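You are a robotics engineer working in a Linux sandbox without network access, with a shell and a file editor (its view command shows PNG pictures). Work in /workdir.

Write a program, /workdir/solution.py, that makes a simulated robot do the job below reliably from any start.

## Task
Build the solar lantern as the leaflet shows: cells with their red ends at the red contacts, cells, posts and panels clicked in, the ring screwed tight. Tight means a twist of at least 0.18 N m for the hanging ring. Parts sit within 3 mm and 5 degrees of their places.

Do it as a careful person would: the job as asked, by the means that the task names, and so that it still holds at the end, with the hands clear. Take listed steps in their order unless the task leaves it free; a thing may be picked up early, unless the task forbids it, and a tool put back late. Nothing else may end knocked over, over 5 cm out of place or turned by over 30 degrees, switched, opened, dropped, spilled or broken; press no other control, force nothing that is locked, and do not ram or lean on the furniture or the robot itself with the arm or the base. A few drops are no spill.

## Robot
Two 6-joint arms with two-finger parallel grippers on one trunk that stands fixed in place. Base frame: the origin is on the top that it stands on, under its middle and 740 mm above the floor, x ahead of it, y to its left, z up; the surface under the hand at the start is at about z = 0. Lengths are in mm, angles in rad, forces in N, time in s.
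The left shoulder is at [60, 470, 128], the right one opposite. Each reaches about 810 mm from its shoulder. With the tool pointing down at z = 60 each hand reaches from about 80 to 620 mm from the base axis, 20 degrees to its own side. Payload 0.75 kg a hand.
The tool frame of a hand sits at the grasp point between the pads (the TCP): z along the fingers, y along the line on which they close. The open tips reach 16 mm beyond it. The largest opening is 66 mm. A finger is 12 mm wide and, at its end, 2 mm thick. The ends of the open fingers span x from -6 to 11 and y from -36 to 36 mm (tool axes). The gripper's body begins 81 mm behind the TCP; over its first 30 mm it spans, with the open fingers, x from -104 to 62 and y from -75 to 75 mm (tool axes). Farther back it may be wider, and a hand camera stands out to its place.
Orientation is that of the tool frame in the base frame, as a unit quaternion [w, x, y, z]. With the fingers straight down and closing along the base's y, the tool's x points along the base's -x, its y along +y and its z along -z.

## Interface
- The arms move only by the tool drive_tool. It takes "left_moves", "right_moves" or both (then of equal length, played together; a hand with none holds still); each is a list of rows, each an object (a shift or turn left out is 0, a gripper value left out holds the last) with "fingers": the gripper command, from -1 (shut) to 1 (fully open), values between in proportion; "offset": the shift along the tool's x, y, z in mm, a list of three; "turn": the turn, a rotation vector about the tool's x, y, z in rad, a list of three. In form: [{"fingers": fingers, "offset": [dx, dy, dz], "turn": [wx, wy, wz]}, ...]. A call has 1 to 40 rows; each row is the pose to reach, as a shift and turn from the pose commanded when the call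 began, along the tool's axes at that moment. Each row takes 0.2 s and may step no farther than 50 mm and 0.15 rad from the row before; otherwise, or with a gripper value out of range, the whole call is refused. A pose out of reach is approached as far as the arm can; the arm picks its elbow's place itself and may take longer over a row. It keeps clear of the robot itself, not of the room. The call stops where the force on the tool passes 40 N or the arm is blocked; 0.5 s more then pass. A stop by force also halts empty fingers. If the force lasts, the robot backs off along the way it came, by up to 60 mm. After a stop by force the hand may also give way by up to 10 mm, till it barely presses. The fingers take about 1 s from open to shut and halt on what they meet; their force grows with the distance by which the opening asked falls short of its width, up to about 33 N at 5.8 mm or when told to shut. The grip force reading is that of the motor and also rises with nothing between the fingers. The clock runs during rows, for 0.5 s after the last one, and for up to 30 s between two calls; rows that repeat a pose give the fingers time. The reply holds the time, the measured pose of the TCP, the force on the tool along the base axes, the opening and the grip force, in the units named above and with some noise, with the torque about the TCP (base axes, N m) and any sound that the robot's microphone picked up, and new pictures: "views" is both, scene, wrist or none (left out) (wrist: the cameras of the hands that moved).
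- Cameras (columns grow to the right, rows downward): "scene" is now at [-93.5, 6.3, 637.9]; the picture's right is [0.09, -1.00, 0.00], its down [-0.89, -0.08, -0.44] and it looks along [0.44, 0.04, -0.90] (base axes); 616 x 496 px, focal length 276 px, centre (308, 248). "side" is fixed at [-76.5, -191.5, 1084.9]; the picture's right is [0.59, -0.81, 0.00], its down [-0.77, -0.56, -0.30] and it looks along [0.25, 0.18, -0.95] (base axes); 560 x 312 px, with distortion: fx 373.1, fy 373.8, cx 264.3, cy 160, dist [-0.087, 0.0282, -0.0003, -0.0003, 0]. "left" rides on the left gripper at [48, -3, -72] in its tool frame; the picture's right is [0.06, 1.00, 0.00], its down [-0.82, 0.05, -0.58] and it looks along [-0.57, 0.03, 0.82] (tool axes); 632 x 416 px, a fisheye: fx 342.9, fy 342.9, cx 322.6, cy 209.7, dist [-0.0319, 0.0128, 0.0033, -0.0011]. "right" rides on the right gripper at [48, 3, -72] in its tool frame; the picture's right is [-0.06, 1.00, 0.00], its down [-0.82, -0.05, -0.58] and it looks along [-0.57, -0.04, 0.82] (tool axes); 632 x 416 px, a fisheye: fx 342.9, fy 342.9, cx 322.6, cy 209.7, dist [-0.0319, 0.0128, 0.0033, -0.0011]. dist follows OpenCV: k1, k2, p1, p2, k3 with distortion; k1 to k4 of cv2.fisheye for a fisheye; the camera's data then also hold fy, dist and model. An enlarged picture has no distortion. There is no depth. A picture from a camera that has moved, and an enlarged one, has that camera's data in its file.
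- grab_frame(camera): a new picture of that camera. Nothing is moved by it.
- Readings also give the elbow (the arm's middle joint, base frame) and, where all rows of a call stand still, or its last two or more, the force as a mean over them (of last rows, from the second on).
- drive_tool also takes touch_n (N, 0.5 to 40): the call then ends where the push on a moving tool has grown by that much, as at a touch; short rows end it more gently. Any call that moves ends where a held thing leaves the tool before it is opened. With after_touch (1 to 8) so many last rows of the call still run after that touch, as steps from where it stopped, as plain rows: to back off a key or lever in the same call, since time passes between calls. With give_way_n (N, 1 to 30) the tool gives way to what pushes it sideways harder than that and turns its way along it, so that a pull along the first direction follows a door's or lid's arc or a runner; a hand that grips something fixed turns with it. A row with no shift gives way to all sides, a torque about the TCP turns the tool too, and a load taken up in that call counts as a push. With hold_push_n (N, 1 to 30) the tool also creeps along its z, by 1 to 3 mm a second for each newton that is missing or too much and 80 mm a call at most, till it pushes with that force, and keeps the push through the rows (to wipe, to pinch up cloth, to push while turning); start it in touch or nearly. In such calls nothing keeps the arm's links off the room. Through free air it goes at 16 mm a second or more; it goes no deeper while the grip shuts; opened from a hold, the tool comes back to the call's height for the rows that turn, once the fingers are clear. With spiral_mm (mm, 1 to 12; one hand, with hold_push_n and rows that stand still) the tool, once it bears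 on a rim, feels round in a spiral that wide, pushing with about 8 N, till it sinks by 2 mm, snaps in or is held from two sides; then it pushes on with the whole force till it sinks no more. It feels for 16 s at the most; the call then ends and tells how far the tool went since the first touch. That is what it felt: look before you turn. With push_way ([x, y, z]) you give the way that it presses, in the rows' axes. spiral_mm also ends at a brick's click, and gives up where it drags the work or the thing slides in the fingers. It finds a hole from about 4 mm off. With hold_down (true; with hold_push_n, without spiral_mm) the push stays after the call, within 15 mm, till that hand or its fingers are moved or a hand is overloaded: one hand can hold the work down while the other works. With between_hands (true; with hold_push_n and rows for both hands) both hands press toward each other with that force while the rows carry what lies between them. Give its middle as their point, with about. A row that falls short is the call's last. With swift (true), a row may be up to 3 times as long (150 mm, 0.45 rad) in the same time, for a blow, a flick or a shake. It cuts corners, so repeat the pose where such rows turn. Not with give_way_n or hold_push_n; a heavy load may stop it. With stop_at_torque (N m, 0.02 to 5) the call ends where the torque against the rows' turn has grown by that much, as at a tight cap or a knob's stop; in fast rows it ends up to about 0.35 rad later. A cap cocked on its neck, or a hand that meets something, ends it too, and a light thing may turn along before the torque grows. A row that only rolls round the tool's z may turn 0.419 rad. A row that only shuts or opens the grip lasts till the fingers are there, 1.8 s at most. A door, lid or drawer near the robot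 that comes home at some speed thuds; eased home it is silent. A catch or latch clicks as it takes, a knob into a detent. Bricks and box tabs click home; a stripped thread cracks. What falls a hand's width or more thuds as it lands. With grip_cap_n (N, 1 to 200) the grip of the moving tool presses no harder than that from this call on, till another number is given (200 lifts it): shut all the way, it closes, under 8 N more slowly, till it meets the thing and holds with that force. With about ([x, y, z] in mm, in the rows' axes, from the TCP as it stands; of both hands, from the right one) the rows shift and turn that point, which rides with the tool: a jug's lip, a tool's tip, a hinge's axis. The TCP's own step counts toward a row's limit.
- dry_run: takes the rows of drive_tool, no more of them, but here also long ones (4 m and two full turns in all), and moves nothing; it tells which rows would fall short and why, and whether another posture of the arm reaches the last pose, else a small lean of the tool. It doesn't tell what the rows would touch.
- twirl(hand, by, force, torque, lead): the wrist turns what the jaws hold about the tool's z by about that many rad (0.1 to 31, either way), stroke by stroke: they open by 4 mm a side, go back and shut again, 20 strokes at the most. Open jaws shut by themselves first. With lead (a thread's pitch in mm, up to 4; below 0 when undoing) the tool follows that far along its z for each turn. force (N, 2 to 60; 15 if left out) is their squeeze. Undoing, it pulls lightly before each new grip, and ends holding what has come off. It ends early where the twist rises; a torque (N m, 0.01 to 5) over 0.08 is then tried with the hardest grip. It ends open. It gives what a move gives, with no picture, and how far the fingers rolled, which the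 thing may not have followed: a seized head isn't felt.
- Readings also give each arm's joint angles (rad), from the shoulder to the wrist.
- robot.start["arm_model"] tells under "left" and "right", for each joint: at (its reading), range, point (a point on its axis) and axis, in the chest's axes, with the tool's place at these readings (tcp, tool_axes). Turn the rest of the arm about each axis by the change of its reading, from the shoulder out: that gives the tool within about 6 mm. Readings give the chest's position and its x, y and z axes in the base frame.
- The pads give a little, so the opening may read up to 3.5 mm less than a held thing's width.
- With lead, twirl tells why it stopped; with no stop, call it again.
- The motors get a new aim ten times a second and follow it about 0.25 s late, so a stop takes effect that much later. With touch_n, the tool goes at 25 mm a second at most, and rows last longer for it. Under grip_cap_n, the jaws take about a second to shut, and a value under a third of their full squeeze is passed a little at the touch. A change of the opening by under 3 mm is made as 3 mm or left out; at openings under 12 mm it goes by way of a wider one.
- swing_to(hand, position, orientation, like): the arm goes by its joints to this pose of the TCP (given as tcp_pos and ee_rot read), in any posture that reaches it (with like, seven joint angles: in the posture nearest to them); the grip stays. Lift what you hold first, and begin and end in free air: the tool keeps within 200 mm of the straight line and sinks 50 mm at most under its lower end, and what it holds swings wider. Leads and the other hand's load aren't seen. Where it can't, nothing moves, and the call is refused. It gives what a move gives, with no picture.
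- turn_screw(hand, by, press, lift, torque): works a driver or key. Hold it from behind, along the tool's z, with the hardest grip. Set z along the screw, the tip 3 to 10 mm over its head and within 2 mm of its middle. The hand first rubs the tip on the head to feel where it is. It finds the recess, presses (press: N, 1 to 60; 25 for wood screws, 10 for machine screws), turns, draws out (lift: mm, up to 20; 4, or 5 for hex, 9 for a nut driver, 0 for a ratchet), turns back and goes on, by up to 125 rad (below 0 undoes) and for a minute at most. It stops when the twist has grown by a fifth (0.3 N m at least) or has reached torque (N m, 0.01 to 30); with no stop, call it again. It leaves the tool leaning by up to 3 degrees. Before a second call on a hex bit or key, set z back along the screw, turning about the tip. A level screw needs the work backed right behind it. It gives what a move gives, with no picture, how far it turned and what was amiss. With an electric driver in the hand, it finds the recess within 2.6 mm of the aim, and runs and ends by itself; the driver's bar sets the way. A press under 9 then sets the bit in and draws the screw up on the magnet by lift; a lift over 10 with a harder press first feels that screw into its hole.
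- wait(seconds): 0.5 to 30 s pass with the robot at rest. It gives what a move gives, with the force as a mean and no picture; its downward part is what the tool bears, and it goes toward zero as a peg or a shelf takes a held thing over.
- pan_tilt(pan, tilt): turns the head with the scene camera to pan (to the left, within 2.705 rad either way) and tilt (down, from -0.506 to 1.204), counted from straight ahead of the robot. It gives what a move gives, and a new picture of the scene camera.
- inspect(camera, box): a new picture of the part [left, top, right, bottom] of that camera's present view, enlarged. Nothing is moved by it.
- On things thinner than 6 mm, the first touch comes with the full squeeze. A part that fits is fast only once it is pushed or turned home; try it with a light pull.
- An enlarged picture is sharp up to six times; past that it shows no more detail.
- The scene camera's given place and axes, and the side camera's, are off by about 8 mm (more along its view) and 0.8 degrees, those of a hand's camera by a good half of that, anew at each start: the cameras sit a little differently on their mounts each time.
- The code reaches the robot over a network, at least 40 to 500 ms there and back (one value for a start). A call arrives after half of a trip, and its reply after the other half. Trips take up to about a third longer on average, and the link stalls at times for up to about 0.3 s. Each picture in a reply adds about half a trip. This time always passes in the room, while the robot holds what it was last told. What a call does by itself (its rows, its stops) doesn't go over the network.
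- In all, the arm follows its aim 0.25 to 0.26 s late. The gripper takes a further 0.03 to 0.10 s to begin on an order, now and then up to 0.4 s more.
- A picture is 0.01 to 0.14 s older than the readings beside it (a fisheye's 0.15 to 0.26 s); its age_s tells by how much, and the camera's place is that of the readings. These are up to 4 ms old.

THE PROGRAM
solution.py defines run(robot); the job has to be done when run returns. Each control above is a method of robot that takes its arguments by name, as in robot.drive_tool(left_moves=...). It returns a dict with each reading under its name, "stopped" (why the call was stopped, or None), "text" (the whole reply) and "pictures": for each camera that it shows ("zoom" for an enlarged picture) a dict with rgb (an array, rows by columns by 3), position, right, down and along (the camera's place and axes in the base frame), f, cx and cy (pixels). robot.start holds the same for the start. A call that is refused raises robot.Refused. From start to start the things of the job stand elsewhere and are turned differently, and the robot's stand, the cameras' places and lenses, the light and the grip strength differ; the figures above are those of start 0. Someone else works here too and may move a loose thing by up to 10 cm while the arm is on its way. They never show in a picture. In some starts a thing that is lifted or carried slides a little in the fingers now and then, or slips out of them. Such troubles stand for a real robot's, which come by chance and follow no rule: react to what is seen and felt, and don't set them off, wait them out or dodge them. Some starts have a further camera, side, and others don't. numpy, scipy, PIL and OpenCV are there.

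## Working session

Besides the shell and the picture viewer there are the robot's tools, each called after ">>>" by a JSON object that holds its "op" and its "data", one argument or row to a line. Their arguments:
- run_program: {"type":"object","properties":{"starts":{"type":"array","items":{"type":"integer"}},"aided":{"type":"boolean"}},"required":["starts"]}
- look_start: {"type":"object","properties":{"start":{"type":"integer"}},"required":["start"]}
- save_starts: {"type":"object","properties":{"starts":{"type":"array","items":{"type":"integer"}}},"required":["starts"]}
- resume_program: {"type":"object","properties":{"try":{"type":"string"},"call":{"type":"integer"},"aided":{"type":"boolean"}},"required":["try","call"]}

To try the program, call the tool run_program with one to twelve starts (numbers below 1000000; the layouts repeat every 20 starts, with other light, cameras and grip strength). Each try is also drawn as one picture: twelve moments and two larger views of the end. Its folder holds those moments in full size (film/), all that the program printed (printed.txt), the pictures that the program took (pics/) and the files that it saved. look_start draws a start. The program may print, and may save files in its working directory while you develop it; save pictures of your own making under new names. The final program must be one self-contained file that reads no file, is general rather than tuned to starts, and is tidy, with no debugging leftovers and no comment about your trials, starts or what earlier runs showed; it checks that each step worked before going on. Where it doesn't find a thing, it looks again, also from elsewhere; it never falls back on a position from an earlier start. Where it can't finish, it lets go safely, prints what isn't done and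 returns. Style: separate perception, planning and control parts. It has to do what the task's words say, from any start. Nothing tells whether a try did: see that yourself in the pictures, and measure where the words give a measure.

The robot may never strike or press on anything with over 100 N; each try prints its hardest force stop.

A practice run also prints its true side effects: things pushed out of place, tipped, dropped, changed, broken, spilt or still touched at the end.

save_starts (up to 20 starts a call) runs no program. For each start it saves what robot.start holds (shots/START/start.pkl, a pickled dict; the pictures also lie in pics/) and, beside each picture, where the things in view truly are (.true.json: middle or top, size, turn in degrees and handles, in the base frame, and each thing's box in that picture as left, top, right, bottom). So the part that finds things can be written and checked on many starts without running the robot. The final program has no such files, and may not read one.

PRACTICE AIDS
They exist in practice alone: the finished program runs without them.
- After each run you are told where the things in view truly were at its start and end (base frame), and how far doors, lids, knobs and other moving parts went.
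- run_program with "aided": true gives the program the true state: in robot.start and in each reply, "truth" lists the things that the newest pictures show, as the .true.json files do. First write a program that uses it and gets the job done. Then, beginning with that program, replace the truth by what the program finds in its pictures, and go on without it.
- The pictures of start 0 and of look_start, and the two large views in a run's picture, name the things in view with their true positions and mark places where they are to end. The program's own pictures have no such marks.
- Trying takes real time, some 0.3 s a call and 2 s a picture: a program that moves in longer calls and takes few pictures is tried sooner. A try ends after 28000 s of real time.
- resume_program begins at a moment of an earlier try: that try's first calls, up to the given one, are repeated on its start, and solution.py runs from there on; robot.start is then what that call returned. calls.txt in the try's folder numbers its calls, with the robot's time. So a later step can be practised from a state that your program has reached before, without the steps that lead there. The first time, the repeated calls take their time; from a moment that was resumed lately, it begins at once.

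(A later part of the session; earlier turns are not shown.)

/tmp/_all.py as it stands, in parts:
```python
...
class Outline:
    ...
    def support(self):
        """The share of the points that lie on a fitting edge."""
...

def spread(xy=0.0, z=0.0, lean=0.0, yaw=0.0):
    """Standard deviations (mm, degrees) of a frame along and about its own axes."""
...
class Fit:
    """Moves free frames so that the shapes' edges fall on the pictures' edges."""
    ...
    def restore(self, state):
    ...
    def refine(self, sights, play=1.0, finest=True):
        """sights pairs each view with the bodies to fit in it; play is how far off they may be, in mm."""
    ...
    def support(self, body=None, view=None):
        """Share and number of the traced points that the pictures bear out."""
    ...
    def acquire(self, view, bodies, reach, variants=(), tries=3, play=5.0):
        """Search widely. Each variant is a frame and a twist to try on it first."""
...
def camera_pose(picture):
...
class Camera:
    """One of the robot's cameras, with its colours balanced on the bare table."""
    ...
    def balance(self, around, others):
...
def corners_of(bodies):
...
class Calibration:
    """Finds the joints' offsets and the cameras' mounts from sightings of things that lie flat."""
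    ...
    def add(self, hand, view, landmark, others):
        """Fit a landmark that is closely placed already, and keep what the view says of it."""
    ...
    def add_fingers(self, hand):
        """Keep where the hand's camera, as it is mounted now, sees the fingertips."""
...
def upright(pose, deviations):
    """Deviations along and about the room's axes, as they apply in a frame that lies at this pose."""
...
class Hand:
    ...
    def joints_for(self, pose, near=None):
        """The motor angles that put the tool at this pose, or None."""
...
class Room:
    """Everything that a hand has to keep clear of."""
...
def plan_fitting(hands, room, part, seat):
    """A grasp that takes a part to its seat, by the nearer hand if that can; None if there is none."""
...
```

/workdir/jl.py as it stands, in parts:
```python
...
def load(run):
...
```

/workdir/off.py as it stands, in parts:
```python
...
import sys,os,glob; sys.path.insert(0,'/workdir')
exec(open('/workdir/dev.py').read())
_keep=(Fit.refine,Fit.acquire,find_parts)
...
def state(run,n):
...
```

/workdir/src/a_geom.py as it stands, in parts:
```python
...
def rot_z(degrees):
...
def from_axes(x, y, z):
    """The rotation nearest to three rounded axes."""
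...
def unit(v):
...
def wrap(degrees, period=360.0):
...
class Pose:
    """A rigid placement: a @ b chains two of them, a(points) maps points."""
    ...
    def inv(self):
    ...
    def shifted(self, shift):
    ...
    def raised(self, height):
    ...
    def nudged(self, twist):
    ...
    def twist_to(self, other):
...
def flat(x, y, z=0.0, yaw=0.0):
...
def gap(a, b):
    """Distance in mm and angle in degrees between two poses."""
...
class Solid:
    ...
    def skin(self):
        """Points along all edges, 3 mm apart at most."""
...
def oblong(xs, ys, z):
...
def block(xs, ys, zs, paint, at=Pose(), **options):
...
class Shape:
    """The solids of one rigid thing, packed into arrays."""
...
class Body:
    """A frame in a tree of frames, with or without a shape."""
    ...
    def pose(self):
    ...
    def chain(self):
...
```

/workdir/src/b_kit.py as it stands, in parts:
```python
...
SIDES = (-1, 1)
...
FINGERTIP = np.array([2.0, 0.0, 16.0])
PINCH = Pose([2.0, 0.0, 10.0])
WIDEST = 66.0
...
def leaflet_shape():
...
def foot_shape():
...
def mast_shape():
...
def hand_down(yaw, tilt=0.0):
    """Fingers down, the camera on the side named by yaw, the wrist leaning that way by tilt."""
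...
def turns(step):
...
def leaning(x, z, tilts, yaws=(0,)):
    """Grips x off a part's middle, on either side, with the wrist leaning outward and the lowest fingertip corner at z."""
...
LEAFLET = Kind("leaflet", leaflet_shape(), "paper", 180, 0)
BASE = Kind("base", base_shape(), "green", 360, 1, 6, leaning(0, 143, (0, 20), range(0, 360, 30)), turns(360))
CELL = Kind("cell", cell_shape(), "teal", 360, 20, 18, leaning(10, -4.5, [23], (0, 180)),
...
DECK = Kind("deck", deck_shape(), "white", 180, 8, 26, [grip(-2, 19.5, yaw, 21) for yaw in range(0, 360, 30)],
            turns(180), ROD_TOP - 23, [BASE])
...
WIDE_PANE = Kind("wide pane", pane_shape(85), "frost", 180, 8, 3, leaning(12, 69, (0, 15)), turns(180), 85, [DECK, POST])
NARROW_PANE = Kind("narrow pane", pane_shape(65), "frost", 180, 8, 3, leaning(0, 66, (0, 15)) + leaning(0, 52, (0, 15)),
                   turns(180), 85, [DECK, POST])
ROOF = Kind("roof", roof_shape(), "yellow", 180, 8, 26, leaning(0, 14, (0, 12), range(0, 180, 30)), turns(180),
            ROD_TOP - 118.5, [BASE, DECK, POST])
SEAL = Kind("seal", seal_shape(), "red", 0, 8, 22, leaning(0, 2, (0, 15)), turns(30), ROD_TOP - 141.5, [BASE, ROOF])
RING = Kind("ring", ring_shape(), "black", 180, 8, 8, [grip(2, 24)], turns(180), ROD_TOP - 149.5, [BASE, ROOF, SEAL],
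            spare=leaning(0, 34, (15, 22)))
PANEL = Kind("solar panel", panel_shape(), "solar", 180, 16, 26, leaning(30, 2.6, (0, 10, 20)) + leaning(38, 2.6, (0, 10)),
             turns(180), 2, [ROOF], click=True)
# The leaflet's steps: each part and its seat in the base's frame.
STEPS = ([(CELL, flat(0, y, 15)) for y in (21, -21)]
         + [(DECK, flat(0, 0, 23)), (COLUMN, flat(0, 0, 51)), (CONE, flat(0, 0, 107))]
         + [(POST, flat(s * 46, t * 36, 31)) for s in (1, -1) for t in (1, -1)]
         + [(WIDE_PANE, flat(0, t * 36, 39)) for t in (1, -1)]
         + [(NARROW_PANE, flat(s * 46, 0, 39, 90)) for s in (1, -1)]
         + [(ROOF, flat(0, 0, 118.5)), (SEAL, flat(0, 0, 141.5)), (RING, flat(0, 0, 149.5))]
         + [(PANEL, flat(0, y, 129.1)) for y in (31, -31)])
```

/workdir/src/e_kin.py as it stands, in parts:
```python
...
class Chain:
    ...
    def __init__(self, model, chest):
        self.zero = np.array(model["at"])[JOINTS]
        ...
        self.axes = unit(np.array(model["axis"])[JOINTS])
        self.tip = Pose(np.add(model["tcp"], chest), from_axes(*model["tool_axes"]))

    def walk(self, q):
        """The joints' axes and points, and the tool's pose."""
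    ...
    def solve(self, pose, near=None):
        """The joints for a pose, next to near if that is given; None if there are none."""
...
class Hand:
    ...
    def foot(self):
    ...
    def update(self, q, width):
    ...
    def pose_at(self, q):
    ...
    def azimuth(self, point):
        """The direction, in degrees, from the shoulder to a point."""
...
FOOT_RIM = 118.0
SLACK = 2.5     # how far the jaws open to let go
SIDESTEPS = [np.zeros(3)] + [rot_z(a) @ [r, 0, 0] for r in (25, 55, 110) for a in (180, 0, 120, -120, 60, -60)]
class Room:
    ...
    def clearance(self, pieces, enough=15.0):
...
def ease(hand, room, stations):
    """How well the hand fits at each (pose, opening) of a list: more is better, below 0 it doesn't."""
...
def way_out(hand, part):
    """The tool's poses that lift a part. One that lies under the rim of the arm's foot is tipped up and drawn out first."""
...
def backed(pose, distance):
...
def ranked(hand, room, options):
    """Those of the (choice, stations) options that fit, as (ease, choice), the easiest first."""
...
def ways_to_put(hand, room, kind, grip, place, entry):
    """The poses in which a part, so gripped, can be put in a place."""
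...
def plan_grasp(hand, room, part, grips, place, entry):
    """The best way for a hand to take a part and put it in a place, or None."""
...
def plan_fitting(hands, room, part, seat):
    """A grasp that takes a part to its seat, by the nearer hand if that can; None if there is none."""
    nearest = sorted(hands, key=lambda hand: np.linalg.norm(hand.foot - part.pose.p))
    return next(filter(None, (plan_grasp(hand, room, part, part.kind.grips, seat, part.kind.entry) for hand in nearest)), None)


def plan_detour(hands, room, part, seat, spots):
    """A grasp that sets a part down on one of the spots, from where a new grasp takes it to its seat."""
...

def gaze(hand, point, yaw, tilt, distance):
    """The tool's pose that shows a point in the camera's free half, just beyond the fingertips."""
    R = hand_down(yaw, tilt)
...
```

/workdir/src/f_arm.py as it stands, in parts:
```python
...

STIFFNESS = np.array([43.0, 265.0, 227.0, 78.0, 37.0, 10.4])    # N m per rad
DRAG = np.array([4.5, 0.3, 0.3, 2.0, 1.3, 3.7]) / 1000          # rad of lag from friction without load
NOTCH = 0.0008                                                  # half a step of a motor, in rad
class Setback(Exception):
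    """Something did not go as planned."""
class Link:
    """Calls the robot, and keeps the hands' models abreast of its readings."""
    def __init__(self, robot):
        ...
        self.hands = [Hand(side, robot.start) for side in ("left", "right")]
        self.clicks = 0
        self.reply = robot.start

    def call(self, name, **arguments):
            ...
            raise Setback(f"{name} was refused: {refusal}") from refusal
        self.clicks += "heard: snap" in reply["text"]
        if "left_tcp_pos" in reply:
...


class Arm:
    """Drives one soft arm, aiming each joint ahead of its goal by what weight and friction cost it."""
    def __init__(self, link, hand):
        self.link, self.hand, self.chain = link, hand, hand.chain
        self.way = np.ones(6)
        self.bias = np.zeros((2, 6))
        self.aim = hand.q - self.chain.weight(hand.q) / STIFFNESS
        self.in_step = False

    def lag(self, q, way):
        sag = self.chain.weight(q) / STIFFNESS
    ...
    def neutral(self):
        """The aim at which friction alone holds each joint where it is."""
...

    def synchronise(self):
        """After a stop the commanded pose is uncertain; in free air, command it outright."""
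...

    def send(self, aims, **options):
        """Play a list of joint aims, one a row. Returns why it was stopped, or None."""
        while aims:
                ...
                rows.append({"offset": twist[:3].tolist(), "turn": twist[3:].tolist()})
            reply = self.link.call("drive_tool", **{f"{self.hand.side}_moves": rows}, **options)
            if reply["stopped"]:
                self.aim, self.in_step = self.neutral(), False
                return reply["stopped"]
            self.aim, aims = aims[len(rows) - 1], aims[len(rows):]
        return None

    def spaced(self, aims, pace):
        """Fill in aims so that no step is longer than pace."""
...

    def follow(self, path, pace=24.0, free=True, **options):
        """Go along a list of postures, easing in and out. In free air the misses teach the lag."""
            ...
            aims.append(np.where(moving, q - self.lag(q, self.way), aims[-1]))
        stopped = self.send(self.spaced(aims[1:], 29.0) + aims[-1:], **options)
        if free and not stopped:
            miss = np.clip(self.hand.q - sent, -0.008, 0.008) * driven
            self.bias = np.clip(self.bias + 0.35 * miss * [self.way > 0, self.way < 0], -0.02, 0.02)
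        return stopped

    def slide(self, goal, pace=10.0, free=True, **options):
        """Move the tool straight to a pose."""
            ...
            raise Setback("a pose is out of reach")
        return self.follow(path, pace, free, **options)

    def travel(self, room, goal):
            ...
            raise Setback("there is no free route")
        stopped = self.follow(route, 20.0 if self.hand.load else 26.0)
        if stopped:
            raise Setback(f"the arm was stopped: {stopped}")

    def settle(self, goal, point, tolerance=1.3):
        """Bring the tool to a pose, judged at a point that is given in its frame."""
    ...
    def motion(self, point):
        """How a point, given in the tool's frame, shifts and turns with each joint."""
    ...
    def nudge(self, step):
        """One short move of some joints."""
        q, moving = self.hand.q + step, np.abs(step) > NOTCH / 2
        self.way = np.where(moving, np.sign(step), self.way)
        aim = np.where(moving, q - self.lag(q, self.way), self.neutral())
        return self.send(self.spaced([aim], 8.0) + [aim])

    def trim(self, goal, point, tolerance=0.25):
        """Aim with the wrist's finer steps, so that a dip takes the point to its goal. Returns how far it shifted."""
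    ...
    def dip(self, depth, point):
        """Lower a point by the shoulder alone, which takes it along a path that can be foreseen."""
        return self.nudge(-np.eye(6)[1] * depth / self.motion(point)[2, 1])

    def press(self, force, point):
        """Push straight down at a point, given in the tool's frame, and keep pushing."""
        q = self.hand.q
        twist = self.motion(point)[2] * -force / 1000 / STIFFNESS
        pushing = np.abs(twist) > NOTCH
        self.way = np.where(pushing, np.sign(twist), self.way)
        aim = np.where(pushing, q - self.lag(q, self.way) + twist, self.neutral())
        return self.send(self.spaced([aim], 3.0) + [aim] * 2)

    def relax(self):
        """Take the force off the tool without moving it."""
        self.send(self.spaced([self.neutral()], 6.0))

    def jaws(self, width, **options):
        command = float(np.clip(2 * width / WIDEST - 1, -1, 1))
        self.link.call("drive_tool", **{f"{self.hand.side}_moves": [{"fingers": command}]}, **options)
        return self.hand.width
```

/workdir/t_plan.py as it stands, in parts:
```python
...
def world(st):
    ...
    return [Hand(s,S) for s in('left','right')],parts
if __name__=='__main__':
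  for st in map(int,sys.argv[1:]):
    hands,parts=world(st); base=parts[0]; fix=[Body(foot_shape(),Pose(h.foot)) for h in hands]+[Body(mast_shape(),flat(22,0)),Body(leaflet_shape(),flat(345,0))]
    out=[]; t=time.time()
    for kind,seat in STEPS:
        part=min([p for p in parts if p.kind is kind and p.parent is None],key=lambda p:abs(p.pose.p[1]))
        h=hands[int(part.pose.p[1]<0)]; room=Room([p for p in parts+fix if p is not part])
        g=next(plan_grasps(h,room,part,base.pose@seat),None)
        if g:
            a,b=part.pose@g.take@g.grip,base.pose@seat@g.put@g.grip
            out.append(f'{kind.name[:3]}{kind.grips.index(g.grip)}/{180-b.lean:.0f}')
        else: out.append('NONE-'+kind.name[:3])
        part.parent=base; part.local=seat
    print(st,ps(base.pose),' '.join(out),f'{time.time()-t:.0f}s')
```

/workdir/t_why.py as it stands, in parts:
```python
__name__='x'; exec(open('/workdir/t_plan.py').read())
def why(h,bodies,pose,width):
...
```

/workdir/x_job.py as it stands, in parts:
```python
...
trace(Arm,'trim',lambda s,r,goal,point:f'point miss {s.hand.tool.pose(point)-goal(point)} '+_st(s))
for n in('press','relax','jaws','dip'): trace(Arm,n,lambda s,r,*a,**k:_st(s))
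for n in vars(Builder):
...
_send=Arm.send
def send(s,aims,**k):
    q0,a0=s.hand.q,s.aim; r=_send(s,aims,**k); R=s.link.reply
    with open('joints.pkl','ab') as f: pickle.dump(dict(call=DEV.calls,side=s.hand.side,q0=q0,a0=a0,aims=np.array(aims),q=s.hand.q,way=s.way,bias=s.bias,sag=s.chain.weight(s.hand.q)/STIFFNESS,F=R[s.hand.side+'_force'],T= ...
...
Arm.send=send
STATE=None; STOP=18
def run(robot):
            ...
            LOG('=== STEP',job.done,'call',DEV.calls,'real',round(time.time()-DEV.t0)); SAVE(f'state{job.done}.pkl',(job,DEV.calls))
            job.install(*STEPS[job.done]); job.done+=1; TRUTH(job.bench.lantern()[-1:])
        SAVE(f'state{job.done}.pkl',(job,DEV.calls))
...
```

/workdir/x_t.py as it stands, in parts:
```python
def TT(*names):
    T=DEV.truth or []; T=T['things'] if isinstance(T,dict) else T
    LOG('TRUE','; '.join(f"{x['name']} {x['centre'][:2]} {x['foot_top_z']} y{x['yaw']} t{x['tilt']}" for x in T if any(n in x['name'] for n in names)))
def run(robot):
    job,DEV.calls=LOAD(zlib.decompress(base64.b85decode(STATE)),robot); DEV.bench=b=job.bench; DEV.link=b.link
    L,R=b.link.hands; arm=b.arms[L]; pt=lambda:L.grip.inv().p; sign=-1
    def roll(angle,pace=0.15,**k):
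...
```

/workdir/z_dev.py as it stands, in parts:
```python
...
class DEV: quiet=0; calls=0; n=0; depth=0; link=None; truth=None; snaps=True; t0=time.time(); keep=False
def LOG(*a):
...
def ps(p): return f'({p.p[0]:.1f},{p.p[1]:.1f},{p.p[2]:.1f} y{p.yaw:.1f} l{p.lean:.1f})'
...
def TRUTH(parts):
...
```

```bash
cd /workdir
python3 - <<'E'
p='/workdir/t_plan.py'; s=open(p).read()
a=s.index("if __name__")
s=s[:a]+'''if __name__=='__main__':
  for arg in sys.argv[1:]:
    st,*at=map(int,arg.split(','))
    hands,parts=world(st); base=parts[0]; fix=[Body(foot_shape(),Pose(h.foot)) for h in hands]+[Body(mast_shape(),flat(22,0)),Body(leaflet_shape(),flat(345,0))]
    if at: base.local=flat(at[0],at[1],1,at[2] if len(at)>2 else base.pose.yaw)
    out=[]; t=time.time()
    for kind,seat in STEPS:
        part=min([p for p in parts if p.kind is kind and p.parent is None],key=lambda p:abs(p.pose.p[1]))
        room=Room([p for p in parts+fix if p is not part])
        if kind is RING: part.local=flat(110,-70,0,-90)
        g=plan_fitting(hands,room,part,base.pose@seat)
        if g:
            q=g.hand.joints_for((g.put@g.grip).raised(kind.entry+3))
            out.append(f'{kind.name[:2]}{g.hand.side[0]}{q[2]:.1f}')
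        else: out.append('NONE-'+kind.name[:3])
        part.parent=base; part.local=seat
    print(st,ps(base.pose),' '.join(out),f'{time.time()-t:.0f}s')
'''
open(p,'w').write(s)
p='/workdir/dev.py'; s=open(p).read()
if 'def ps(' not in s: s+="\ndef ps(p): return f'({p.p[0]:.0f},{p.p[1]:.0f},{p.p[2]:.0f} y{p.yaw:.0f})'\n"
open(p,'w').write(s)
E
(python3 t_plan.py 0,200,0,-90 0,200,10,-90 0,200,20,-90 0,200,30,-90 0,185,15,-90 0,215,10,-90 > /tmp/o1 &  python3 t_plan.py 0,200,15,-55 0,200,15,-70 0,200,15,-110 0,210,5,-55 0,210,5,-110 0,200,25,-55 > /tmp/o2; wait); cat /tmp/o1 /tmp/o2; python3 - <<'E'
import json,glob
for st in range(20):
    T=json.load(open(glob.glob(f'/workdir/shots/{st}/pics/*scene.true.json')[0])); T=T['things'] if isinstance(T,dict) else T
    print([(st,*x['centre'][:2],x['yaw']) for x in T if 'base' in x['name']][0],end=' ')
E
```

```text
0 (200,0,1 y-90) cel1.8 cel0.8 der1.3 LEr1.2 mir1.2 pol0.7 pol0.9 pol1.4 pol1.5 wil1.3 wil1.4 nal0.5 nal1.2 ror1.3 ser1.4 NONE-rin sor1.5 sor1.7 11s
0 (200,10,1 y-90) cel1.8 cel0.8 der1.3 LEr1.1 mir1.2 pol0.8 pol1.0 pol1.4 pol1.5 wil1.3 wil1.4 nal0.7 nal1.3 ror1.2 ser1.3 NONE-rin sor1.4 sor1.7 8s
0 (200,20,1 y-90) cel1.8 cel0.9 der1.2 LEr1.1 mir1.1 pol0.9 pol1.1 pol1.5 pol1.6 wil1.4 wil1.5 nal0.7 nal1.3 ror1.2 ser1.3 rir0.8 sor1.4 sor1.6 14s
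0 (200,30,1 y-90) cel1.9 cel1.0 der1.2 LEr1.0 mir1.1 pol1.0 pol1.1 pol1.5 pol1.6 wil1.4 wil1.5 nal0.8 nal1.4 ror1.1 ser1.2 rir0.7 sor1.3 sor1.5 14s
0 (185,15,1 y-90) cel1.9 cel0.9 der1.3 LEr1.1 mir1.2 pol0.9 pol1.1 pol1.5 pol1.6 wil1.4 wil1.5 nal0.7 nal1.3 ror1.2 ser1.2 NONE-rin sor1.4 sor1.5 13s
0 (215,10,1 y-90) cel1.8 cel0.8 der1.3 LEr1.1 mir1.2 pol0.8 pol1.0 pol1.4 pol1.5 wil1.3 wil1.4 nal0.6 nal1.2 ror1.2 ser1.3 NONE-rin sor1.4 sor1.5 7s
0 (200,15,1 y-55) cel1.9 cel0.8 der1.4 LEr1.1 mir1.2 pol1.0 pol0.9 pol1.6 pol1.4 wil1.5 wil1.3 nal0.6 nal1.3 ror1.2 ser1.2 NONE-rin sor1.2 sor1.5 14s
0 (200,15,1 y-70) cel1.9 cel0.8 der1.3 LEr1.1 mir1.2 pol1.0 pol0.9 pol1.5 pol1.5 wil1.4 wil1.4 nal0.6 nal1.3 ror1.2 ser1.2 NONE-rin sor1.3 sor1.5 13s
0 (200,15,1 y-110) cel1.7 cel1.0 der1.3 LEr1.1 mir1.2 pol0.9 pol1.2 pol1.3 pol1.6 wil1.2 wil1.5 nal1.0 nal1.2 ror1.2 ser1.3 rir0.8 sor1.5 sor1.5 14s
0 (210,5,1 y-55) cel1.9 NONE-cel der1.4 LEr1.2 mir1.2 pol0.9 pol0.8 pol1.5 pol1.4 wil1.4 wil1.3 nal0.6 nal1.2 ror1.2 ser1.2 rir0.9 sor1.2 sor1.5 8s
0 (210,5,1 y-110) cel1.6 cel0.9 der1.4 LEr1.2 mir1.2 pol1.0 pol1.1 pol1.3 pol1.5 wil1.1 wil1.4 nal0.9 nal1.2 ror1.2 ser1.2 NONE-rin sor1.5 sor1.5 8s
0 (200,25,1 y-55) cel2.0 cel0.9 der1.3 LEr1.1 mir1.2 pol1.1 pol1.0 pol1.6 pol1.5 wil1.5 wil1.4 nal0.7 nal1.3 ror1.1 ser1.2 rir0.7 sor1.1 sor1.4 14s
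(0, 192.0, -27.0, -71.0) (1, 227.0, -4.0, -77.0) (2, 216.0, 5.0, -110.0) (3, 207.0, 27.0, -92.0) (4, 201.0, -4.0, -90.0) (5, 196.0, 21.0, -101.0) (6, 217.0, 59.0, -81.0) (7, 212.0, -13.0, -73.0) (8, 219.0, 30.0, -106.0) (9, 212.0, -13.0, -76.0) (10, 219.0, 53.0, -53.0) (11, 214.0, -15.0, -100.0) (12, 235.0, 43.0, -105.0) (13, 201.0, 8.0, -106.0) (14, 211.0, 7.0, -71.0) (15, 192.0, 44.0, -107.0) (16, 233.0, 6.0, -106.0) (17, 205.0, -22.0, -93.0) (18, 218.0, 17.0, -72.0) (19, 215.0, 23.0, -89.0) 
```

```bash
cd /workdir && python3 - <<'E'
def sub(p,*pairs):
    s=open(p).read()
    for a,b in pairs:
        assert s.count(a)==1,(p,a,s.count(a))
        s=s.replace(a,b)
    open(p,'w').write(s)
sub('src/b_kit.py',
 ("flat(s * 46, t * 36, 31))","flat(s * 46, t * 36, 30.6))"),
 ("[(ROOF, flat(0, 0, 118.5)), (SEAL, flat(0, 0, 141.5)), (RING, flat(0, 0, 149.5))]","[(ROOF, flat(0, 0, 118.2)), (SEAL, flat(0, 0, 141.2)), (RING, flat(0, 0, 154))]"),
 ("flat(0, y, 129.1)","flat(0, y, 128.8)"),("flat(0, y, 15)","flat(0, y, 14.6)"),
 ("ROD_TOP - 118.5","ROD_TOP - 118.2"),("ROD_TOP - 141.5","ROD_TOP - 141.2"),("ROD_TOP - 149.5","ROD_TOP - 154"),
 ("leaning(0, 143, (0, 20), range(0, 360, 30)), turns(360))","leaning(0, 144, (0, 20), range(0, 180, 45)), turns(360), stand=1)"),
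 )
sub('src/e_kin.py',
 ('''    """A grasp that takes a part to its seat, by the nearer hand if that can; None if there is none."""
    nearest = sorted(hands, key=lambda hand: np.linalg.norm(hand.foot - part.pose.p))''',
  '''    """A grasp that takes a part to its seat, or None."""
    nearest = sorted(hands, key=lambda hand: np.linalg.norm(hand.foot - seat.p))'''),
 ("def gaze(",'''def plan_push(hand, room, point):
    """The tool's pose that sets the shut fingertips on a point from above, or None."""
    poses = [Pose(point, rot_z(hand.azimuth(point))) @ grip(0, 0, yaw, tilt) for yaw in range(0, 360, 30) for tilt in (0, -10, 10)]
    options = ranked(hand, room, [(pose, [(pose.raised(h), 0) for h in (4, 25)]) for pose in poses])
    return max(options, key=lambda entry: entry[0] - 0.03 * (180 - entry[1].lean), default=(0, None))[1]


def berth(points, bodies):
    """How far each point lies from the nearest of the bodies."""
    return np.min([body.shape.clearance(body.pose.inv()(points)) for body in bodies], axis=0)


def bare_spots(bodies):
    """Places on the work top with room to set a part down, the nearest first."""
    grid = np.array([[x, y, 4.0] for x in range(90, 300, 20) for y in range(-200, 201, 20)])
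    return [point[:2] for point in grid[berth(grid, bodies) > 33]]


def plan_stand(base, home, bodies):
    """Where the lantern had best stand: toward where both hands work at ease, but close to its home."""
    toward = WORK_PLACE - home.p
    best = home.p + unit(toward) * min(np.linalg.norm(toward), 42)
    footprint = base.shape.skin[base.shape.skin[:, 2] < 5]
    stand = base.pose
    for share in np.linspace(0, 1, 30)[1:]:
        further = base.pose.shifted((best - base.pose.p) * [share, share, 0])
        if berth(further(footprint), bodies).min() < min(12, berth(stand(footprint), bodies).min()):
            break
        stand = further
    return stand


def gaze('''),
 ("SLACK = 2.5 ","WORK_PLACE = np.array([205.0, 25.0, BASE.rest])\nSLACK = 2.5 "),
 )
sub('src/f_arm.py',
 ('''self.clicks += "heard: snap" in reply["text"]''',
  '''sounds = " ".join(line for line in reply["text"].splitlines() if line.startswith("heard"))
        self.clicks += sounds.count("snap") - sounds.count("pop")'''),
 ("        self.clicks = 0\n","        self.clicks = 0     # how many click fits have been heard to take, less those heard to let go\n"),
 ('''"""Play a list of joint aims, one a row. Returns why it was stopped, or None."""''','''"""Play a list of joint aims, one a row."""'''),
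 ('''                return reply["stopped"]
''','''                raise Setback(f"the arm was stopped: {reply['stopped']}")
'''),
 ('''aims[len(rows):]
        return None
''','''aims[len(rows):]
'''),
 ('''        stopped = self.send(self.spaced(aims[1:], 29.0) + aims[-1:], **options)
        if free and not stopped:''','''        self.idle = ~driven
        self.send(self.spaced(aims[1:], 29.0) + aims[-1:])
        if free:'''),
 ('''-0.02, 0.02)
        return stopped
''','''-0.02, 0.02)
'''),
 ("def send(self, aims, **options):","def send(self, aims):"),
 ('_moves": rows}, **options)','_moves": rows})'),
 ("def follow(self, path, pace=24.0, free=True, **options):","def follow(self, path, pace, free=True):"),
 ("def slide(self, goal, pace=10.0, free=True, **options):","def slide(self, goal, pace=10.0, free=True):"),
 ("        return self.follow(path, pace, free, **options)","        self.follow(path, pace, free)"),
 ('''        stopped = self.follow(route, 20.0 if self.hand.load else 26.0)
        if stopped:
            raise Setback(f"the arm was stopped: {stopped}")
''','''        self.follow(route, 20.0 if self.hand.load else 26.0)
'''),
 ('''        self.in_step = False

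''','''        self.in_step, self.idle = False, np.zeros(6, bool)

'''),
 ('''    def synchronise(self):''','''    def drive(self, step, push=0.0):
        """The aim that moves some joints by a step, or pushes on with them, and leaves the others at rest."""
        moving = np.abs(step + push) > NOTCH / 2
        self.way = np.where(moving, np.sign(step + push), self.way)
        q = self.hand.q + step
        resting, self.idle = np.where(self.idle, self.aim, self.neutral()), ~moving
        return np.where(moving, q - self.lag(q, self.way) + push, resting)

    def synchronise(self):'''),
 ('''        q, moving = self.hand.q + step, np.abs(step) > NOTCH / 2
        self.way = np.where(moving, np.sign(step), self.way)
        aim = np.where(moving, q - self.lag(q, self.way), self.neutral())
        return self.send(self.spaced([aim], 8.0) + [aim])''','''        aim = self.drive(step)
        self.send(self.spaced([aim], 8.0) + [aim])'''),
 ("        return self.nudge(-np.eye(6)[1]","        self.nudge(-np.eye(6)[1]"),
 ('''        q = self.hand.q
        twist = self.motion(point)[2] * -force / 1000 / STIFFNESS
        pushing = np.abs(twist) > NOTCH
        self.way = np.where(pushing, np.sign(twist), self.way)
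        aim = np.where(pushing, q - self.lag(q, self.way) + twist, self.neutral())
        return self.send(self.spaced([aim], 3.0) + [aim] * 2)''','''        push = self.motion(point)[2] * -force / 1000 / STIFFNESS
        aim = self.drive(np.zeros(6), push * (np.abs(push) > NOTCH))
        self.send(self.spaced([aim], 3.0) + [aim] * 2)'''),
 ('''        self.send(self.spaced([self.neutral()], 6.0))
''','''        self.idle = np.ones(6, bool)
        self.send(self.spaced([self.neutral()], 6.0))

    def roll(self, angle, pause=0):
        """Turn the tool about its own axis. Returns the twist on it, read after a pause of so many rows."""
        aim = self.aim + np.eye(6)[5] * angle * self.handedness
        self.send(self.spaced([aim], 50.0) + [aim] * pause)
        return -self.hand.tool.pose.R[:, 2] @ self.link.reply[f"{self.hand.side}_torque"]
'''),
 ('''        self.way = np.ones(6)
''','''        self.handedness = np.sign(self.chain.axes[5] @ self.chain.tip.R[:, 2])
        self.way = np.ones(6)
'''),
 ('''    def jaws(self, width, **options):''','''    def jaws(self, width):'''),
 ('''[{"fingers": command}]}, **options)''','''[{"fingers": command}]})'''),
 ("37.0, 10.4])","37.0, 17.0])"),
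 )
E
cat > src/g_bench.py <<'E'


# ---------------------------------------------------------------- the bench: what stands where

# Camera's side (from the direction of reach), tilt and distance of the looks that calibrate an arm.
CALIBRATION_LOOKS = [(180, 0, 300), (140, 25, 280), (90, 15, 250), (50, -20, 260), (-20, -45, 240), (-70, -15, 250),
                     (-110, 20, 250), (-170, 30, 250)]
IN_GRIP = np.r_[1.5, 0.4, 1.5, np.radians([1.0, 2.5, 1.5])]
SURE = 0.45     # the share of an outline that a picture has to bear out


class Bench:
    """The robot's knowledge of the work top, and the looks that keep it true."""

    def __init__(self, robot):
        self.link = Link(robot)
        self.hands = self.link.hands
        self.arms = {hand: Arm(self.link, hand) for hand in self.hands}
        self.eyes = {hand: Camera(self.link, hand.side, hand.camera) for hand in self.hands}
        self.fixtures = [Body(foot_shape(), Pose(hand.foot)) for hand in self.hands] + [Body(mast_shape(), flat(22, 0))]
        self.scene = self.calibration = self.base = self.home = None
        self.parts, self.trays = [], []

    def everything(self):
        return self.fixtures + self.parts + [body for hand in self.hands for body in hand.bodies]

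    def lantern(self, kinds=None):
        return [part for part in self.parts if self.base in part.chain() and (kinds is None or part.kind in kinds)]

    def loose(self, kind=None):
        return [part for part in self.parts if part.parent is None and part is not self.base and kind in (None, part.kind)]

    def surroundings(self, part):
        """All that stands on the work top, but for one part and what it bears."""
        return [body for body in self.fixtures + self.parts if part not in body.chain()]

    def room(self, hand):
        return Room([body for body in self.everything() if hand.tool not in body.chain()])

    def park(self, hand):
        place = hand.foot * [0, 0.9, 0] + [340, 0, 240]
        if np.linalg.norm(hand.tool.pose.p - place) > 40:
            self.arms[hand].travel(self.room(hand), Pose(place, hand_down(hand.azimuth(place) + 180)))

    def look(self, hand, points=None, margin=12):
        """A picture by a hand's camera, once the arm has come to rest."""
        self.link.call("wait", seconds=0.5)
        return self.eyes[hand].view(points, margin)

    def tiles(self):
        """Enlarged pictures by the scene camera that cover the work top."""
        return [self.scene.view(np.vstack([oblong((-30, 340), (y - 170, y + 170), z) for z in (0, 100)]), 0)
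                for y in (-250, 0, 250)]

    def prepare(self):
        for hand in self.hands:
            self.park(hand)
        picture = self.link.call("pan_tilt", pan=0, tilt=1.15)["pictures"]["scene"]
        self.scene = Camera(self.link, "scene", Body(local=camera_pose(picture)))
        self.scene.balance([200, 0, 0], self.everything())
        self.calibration = Calibration(self.hands, self.scene.body)
        tiles = self.tiles()
        self.parts = find_parts(tiles, [BASE, DECK, ROOF], self.everything(), doubt=12)
        self.base = next(part for part in self.parts if part.kind is BASE)
        for part in self.parts:
            self.calibration.add(None, self.scene.view(corners_of([part])), part, self.everything())
        self.calibration.solve()
        self.fixtures += find_parts([self.scene.view()], [LEAFLET], self.everything(), doubt=4)
        for hand in self.hands:
            Fit({hand.camera: spread(4, 4, 0.3, 0.3)}, hand.bodies).acquire(self.look(hand), hand.fingers, 40, play=3)
            self.calibration.add_fingers(hand)
            self.calibrate(hand, self.base, CALIBRATION_LOOKS)
            for part in self.parts:
                if part is not self.base and abs(part.pose.p[1] - hand.foot[1]) < 350:
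                    self.calibrate(hand, part, [(-150, -10, 220)])
            self.park(hand)
        self.home = self.base.pose
        self.search([kind for kind, _ in STEPS])
        self.trays = [tray_under([part for part in self.loose() if part.pose.p[1] * side > 0]) for side in SIDES]

    def calibrate(self, hand, landmark, looks):
        for yaw, tilt, distance in looks:
            point = landmark.pose([0, 0, 45])
            try:
                self.arms[hand].travel(self.room(hand), gaze(hand, point, hand.azimuth(point) + yaw, tilt, distance))
            except Setback:
                continue
            known = sum(s.hand is hand for s in self.calibration.sightings)
            if known == 0:
                self.eyes[hand].balance(point, self.everything())
            placed = landmark.local
            if known < 3:
                Fit({hand.tool: spread(25, 25, 4, 4)}, self.everything()).acquire(self.look(hand), [landmark], 110)
                landmark.place(hand.pose_at(hand.q) @ hand.tool.pose.inv() @ landmark.pose)
                hand.update(hand.q, hand.width)
            view = self.look(hand, corners_of([landmark]), 20)
            fit = Fit({landmark: spread(4, 4, 0.7, 1)}, self.everything()).refine([(view, [landmark])], 4.0)
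            if fit.support()[0] > SURE:
                self.calibration.add(hand, view, landmark, self.everything())
            landmark.local = placed
            self.calibration.solve()

    def missing(self, kinds):
        """Those of the kinds for which no part is known."""
        missing = list(kinds)
        for part in self.parts:
            if part.kind in missing and self.base not in part.chain():
                missing.remove(part.kind)
        return missing

    def search(self, kinds):
        """Find a loose part for each of the kinds."""
        self.parts += find_parts(self.tiles(), self.missing(kinds), self.everything())

    def locate(self, hand, part):
        """Fit a part that the hand is about to take."""
        view = self.look(hand, corners_of([part]), 35)
        fit = Fit({part: upright(part.pose, spread(4, 0.7, 0.7, 4 if part.kind.period else 0))}, self.everything())
        if fit.refine([(view, [part])], 4.0).support()[0] < SURE:
            fit.restore(fit.priors)
            raise Setback(f"the {part.kind.name} is not where it was seen")

    def check_grip(self, hand):
        """Fit the part in a hand."""
        view = self.look(hand, corners_of([hand.load]), 25)
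        return Fit({hand.pinch: IN_GRIP}, self.everything()).refine([(view, [hand.load])], 2.5).support()[0]

    def sight(self, hand, play):
        """Fit the lantern, and the part that a hand holds over it, by that hand's camera and the scene camera."""
        marks = self.lantern(hand.load.kind.marks)
        points = corners_of(marks + [hand.load])
        near = points[np.linalg.norm(points - hand.load.pose.p, axis=1) < 70]
        views = [self.look(hand, near, 25), self.scene.view(points)]
        self.fit_lantern([(view, marks + [hand.load]) for view in views], play, {hand.pinch: IN_GRIP / 2})

    def fit_lantern(self, sights, play, free):
        """Fit the lantern, along with other free frames."""
        self.base.local, mount = flat(*self.base.pose.p[:2], BASE.rest, self.base.pose.yaw), self.scene.body.local
        free = {self.base: spread(play, 0.5, 0.15, play / 2), self.scene.body: spread(0.7, 1, 0.02, 0.03), **free}
        fit = Fit(free, self.everything()).refine(sights, play)
        self.scene.body.local = mount
        return fit

    def check_seat(self, hand, part):
        """Whether a part that was let go sits in its seat."""
        seat, bodies = part.local, self.lantern(part.kind.marks + [part.kind])
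        views = [self.look(hand, corners_of(bodies)), self.scene.view(corners_of(bodies))]
        fit = self.fit_lantern([(view, bodies) for view in views], 3.0, {part: spread(1, 2, 2, 2 if part.kind.period else 0)})
        part.local = seat
        return fit.support(part)[0] > 0.3
E
cat > src/h_job.py <<'E'


# ---------------------------------------------------------------- the job

PRESSES = (6, 10, 14, 18, 22, 26)   # N, in turn till a part clicks
TIGHT = 0.25                        # N m more than it takes to run the ring down
SEAL_SPRING = 0.25                  # N m per rad, once the ring bears on the seal


class Builder:
    def __init__(self, bench):
        self.bench = bench
        self.done = 0

    def install(self, kind, seat):
        self.stand_lantern()
        hand = self.fetch(kind, seat)
        part = hand.load
        seat = self.insert(hand, seat)
        clicks = self.bench.link.clicks
        if kind is RING:
            seat = self.screw(hand, seat)
        elif kind.click and kind is not PANEL:
            self.press_home(hand, hand.grip.inv().p, clicks + 1)
        self.let_go(hand, self.bench.base, seat)
        if not self.bench.check_seat(hand, part):
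            raise Setback(f"the {kind.name} is not in its seat")
        if kind is PANEL:
            self.push(hand, part, clicks + 1)

    def stand_lantern(self):
        """Set the lantern where both hands reach it with ease."""
        bench, base = self.bench, self.bench.base
        around = bench.surroundings(base)
        stand = plan_stand(base, bench.home, around + bench.trays)
        if gap(stand, base.pose)[0] < 12:
            return
        hand = min(bench.hands, key=lambda hand: np.linalg.norm(hand.foot - base.pose.p))
        grasp = plan_grasp(hand, Room([b for b in bench.fixtures + bench.parts if b is not base]), base, BASE.grips, stand, 0)
        if grasp:
            self.grasp(base, grasp)
            arm = bench.arms[hand]
            arm.slide(hand.tool.pose.raised(9), free=False)
            arm.slide(stand.raised(9) @ hand.grip, 6.0, free=False)
            self.set_down(hand, stand)
            views = [bench.look(hand, corners_of([base])), bench.scene.view(corners_of([base]))]
            bench.fit_lantern([(view, bench.lantern()) for view in views], 6.0, {})

    def fetch(self, kind, seat):
        """Take up a part, in a grip that serves to fit it. Returns the hand."""
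        bench = self.bench
        part = min(bench.loose(kind), key=lambda part: abs(part.pose.p[1]))
        room, place = Room(bench.surroundings(part)), bench.base.pose @ seat
        grasp = plan_fitting(bench.hands, room, part, place)
        if not grasp:
            detour = plan_detour(bench.hands, room, part, place, bare_spots(bench.surroundings(part) + bench.trays))
            if detour:
                self.take(part, detour)
                bench.arms[detour.hand].travel(bench.room(detour.hand), detour.put.raised(10) @ detour.hand.grip)
                self.set_down(detour.hand, detour.put)
                grasp = plan_fitting(bench.hands, room, part, place)
        if not grasp:
            raise Setback(f"there is no way to take the {kind.name} to its seat")
        self.take(part, grasp)
        return grasp.hand

    def grasp(self, part, grasp):
        bench, hand, kind = self.bench, grasp.hand, part.kind
        arm = bench.arms[hand]
        for other in bench.hands:
            if other is not hand:
                bench.park(other)
        part.local = part.local @ grasp.take
        arm.travel(bench.room(hand), backed(part.pose @ grasp.grip, 45))
        arm.jaws(WIDEST)
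        bench.locate(hand, part)
        arm.jaws(kind.width + 12)
        goal = part.pose @ grasp.grip
        arm.slide(backed(goal, 20))
        arm.settle(goal, FINGERTIP)
        grip = grasp.grip.nudged(goal.twist_to(hand.tool.pose) * [1, 0, 1, 0, 1, 0])
        if not kind.width - 5 < arm.jaws(0) < kind.width + 2:
            raise Setback(f"the grip missed the {kind.name}")
        hand.load, hand.pinch.local = part, PINCH
        part.parent, part.local = hand.pinch, PINCH.inv() @ grip.inv()

    def take(self, part, grasp):
        self.grasp(part, grasp)
        for pose in way_out(grasp.hand, part):
            self.bench.arms[grasp.hand].slide(pose)
        self.bench.check_grip(grasp.hand)

    def set_down(self, hand, place):
        arm = self.bench.arms[hand]
        arm.slide(place.raised(3) @ hand.grip, free=False)
        arm.slide(place.raised(-3) @ hand.grip, free=False)
        arm.relax()
        pose = hand.load.pose
        self.let_go(hand, None, flat(*pose.p[:2], place.p[2], pose.yaw))

    def let_go(self, hand, parent, local):
        arm, part = self.bench.arms[hand], hand.load
        arm.jaws(part.kind.width + (SLACK if part.kind.width > 10 else 8))
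        hand.load, part.parent, part.local = None, parent, local
        arm.slide(backed(hand.tool.pose, 40))
        arm.jaws(part.kind.width + 25)

    def insert(self, hand, seat):
        """Bring the held part down into its seat. Returns the seat, turned as the part lies in it."""
        bench, arm, part = self.bench, self.bench.arms[hand], hand.load
        kind, room = part.kind, bench.room(hand)
        ways = ways_to_put(hand, room, kind, hand.grip, bench.base.pose @ seat, kind.entry)
        if not ways:
            raise Setback(f"the {kind.name} can't be fitted as it is held")
        seat = bench.base.pose.inv() @ (wound_back(hand, ways[0][1]) if kind is RING else ways[0][1])

        def goal(height):
            return (bench.base.pose @ seat).raised(height) @ hand.grip

        def height():
            return part.pose.p[2] - (bench.base.pose @ seat).p[2]

        def align():
            for _ in range(3):
                bench.sight(hand, 1.0)
                if arm.trim(goal(0), hand.grip.inv().p, height()) < 0.6:
                    break

        arm.travel(room, goal(kind.entry + 10))
        bench.sight(hand, 3.0)
        arm.settle(goal(kind.entry + 3), hand.grip.inv().p)
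        depth = max(kind.entry - 5, -3)
        for attempt in range(5):
            for _ in range(3):
                bench.sight(hand, 1.0)
                if arm.trim(goal(kind.entry), hand.grip.inv().p) < 0.6:
                    break
            arm.dip(height() - depth, hand.grip.inv().p)
            if height() < kind.entry - 2.5 or kind.entry < 3:
                break
            bench.sight(hand, 1.0)
            arm.dip(height() - kind.entry - 3, hand.grip.inv().p)
        else:
            raise Setback(f"the {kind.name} doesn't enter")
        if kind in (DECK, ROOF):
            arm.slide(goal(9), free=False)
            bench.sight(hand, 1.5)
            arm.trim(goal(4), hand.grip.inv().p)
        if kind in (WIDE_PANE, NARROW_PANE):
            for h in (50, 20, 4):
                arm.slide(goal(h), free=False)
        elif depth > -3:
            arm.slide(goal(-3), free=False)
        bench.sight(hand, 1.5)
        arm.relax()
        return seat

    def press_home(self, hand, point, clicks):
        """Press ever harder till the count of clicks is reached."""
        arm, link = self.bench.arms[hand], self.bench.link
        for force in PRESSES:
            if link.clicks < clicks:
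                arm.press(force, point)
        arm.relax()

    def push(self, hand, part, clicks):
        """Click a part home with the shut fingertips."""
        bench, arm = self.bench, self.bench.arms[hand]
        room = bench.room(hand)
        pose = plan_push(hand, room, part.pose([0, 0, part.shape.vertices[:, 2].max()]))
        if not pose:
            raise Setback(f"the {part.kind.name} can't be pressed")
        arm.jaws(0)
        arm.travel(room, pose.raised(15))
        arm.settle(pose.raised(4), FINGERTIP)
        arm.slide(pose.raised(-2), free=False)
        self.press_home(hand, FINGERTIP, clicks)
        arm.slide(hand.tool.pose.raised(25))

    def screw(self, hand, seat):
        """Run the ring down, half a turn to a stroke, and tighten it. Returns where it ends."""
        bench, arm, ring = self.bench, self.bench.arms[hand], hand.load
        twists, left = [], 2 * np.pi - 0.6
        arm.press(4, hand.grip.inv().p)
        for _ in range(160):
            rise = twists[-1] - np.median(twists) if twists else 0.0
            if rise > TIGHT:
                break
            if left < 0.05:
                arm.relax()
                arm.jaws(50)
                arm.roll(-np.pi)
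                arm.jaws(0)
                arm.press(4, hand.grip.inv().p)
                left += np.pi
            step = min(left, np.clip((TIGHT + 0.02 - rise) / SEAL_SPRING, 0.1, 0.8))
            twists.append(arm.roll(step, pause=5))
            left -= step
        else:
            raise Setback("the ring doesn't get tight")
        arm.relax()
        return flat(0, 0, seat.p[2] - 5, ring.pose.yaw - bench.base.pose.yaw)
E
python3 - <<'E'
p='/workdir/src/h_job.py'; s=open(p).read()
a=s.index("        def align():"); b=s.index("        arm.travel(room, goal(kind.entry + 10))")
s=s[:a]+s[b:]; open(p,'w').write(s)
p='/workdir/src/e_kin.py'; s=open(p).read()
s=s.replace("def plan_push(",'''def wound_back(hand, place):
    """A round part's place, turned so that the wrist has its whole range left to screw it in."""
    q = hand.joints_for(place @ hand.grip)
    q[5] = -hand.chain.handedness * (hand.chain.limits[5, 1] - 0.2)
    return flat(*place.p, (hand.pose_at(q) @ hand.grip.inv()).yaw)


def plan_push(''')
s=s.replace('''from_axes(*model["tool_axes"]))
''','''from_axes(*model["tool_axes"]))
        self.handedness = np.sign(self.axes[5] @ self.tip.R[:, 2])     # of the last joint, about the tool's z
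''')
s=s.replace("def berth(",'''def tray_under(parts):
    """The tray that these parts wait on, taken to be a little wider than they stand."""
    corners = corners_of(parts)
    low, high = corners.min(0) - 20, corners.max(0) + 20
    return Body(Shape([block((low[0], high[0]), (low[1], high[1]), (0, 8), "slate")]))


def berth(''')
open(p,'w').write(s)
p='/workdir/src/f_arm.py'; s=open(p).read()
s=s.replace("        self.handedness = np.sign(self.chain.axes[5] @ self.chain.tip.R[:, 2])\n","").replace("self.handedness","self.chain.handedness")
open(p,'w').write(s)
p='/workdir/x_job.py'; s=open(p).read()
s=s.replace("for n in('press','relax','jaws','dip')","for n in('press','relax','dip','roll')").replace("def send(s,aims,**k):\n    q0,a0=s.hand.q,s.aim; r=_send(s,aims,**k)","def send(s,aims):\n    q0,a0=s.hand.q,s.aim; r=_send(s,aims)")
s=s.replace("TRUTH(job.bench.lantern()[-1:])","LOG('clicks',job.bench.link.clicks); TT(STEPS[job.done-1][0].name.split()[-1].lower(),'base')")
s=s.replace("STATE=None","""def TT(*names):
    T=DEV.truth or []; T=T['things'] if isinstance(T,dict) else T; B=[x for x in T if 'base' in x['name']]
    if not B: return
    B=flat(*B[0]['centre'][:2],0,B[0]['yaw']); f=lambda x:B.inv()(x['centre'])[:2]
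    LOG('TRUE base',ps(B),'; '.join(f"{x['name']} {f(x).round(0)} z{x['foot_top_z'][0]} y{wrap(x['yaw']-B.yaw):.0f} t{x['tilt']}" for x in T if names[0] in x['name'] and np.abs(f(x)).max()<60))
STATE=None""")
open(p,'w').write(s)
E
grep -n "_st(s)" x_job.py | head -3; python3 build.py z_dev.py x_job.py
```

```text
1:def _st(s):
4:def _miss(s,goal): return 'miss '+str(s.hand.tool.pose.p-goal.p)+str(np.degrees(rotvec(s.hand.tool.pose.R@goal.R.T)))+' '+_st(s)
7:trace(Arm,'trim',lambda s,r,goal,point:f'point miss {s.hand.tool.pose(point)-goal(point)} '+_st(s))
2020 lines
```

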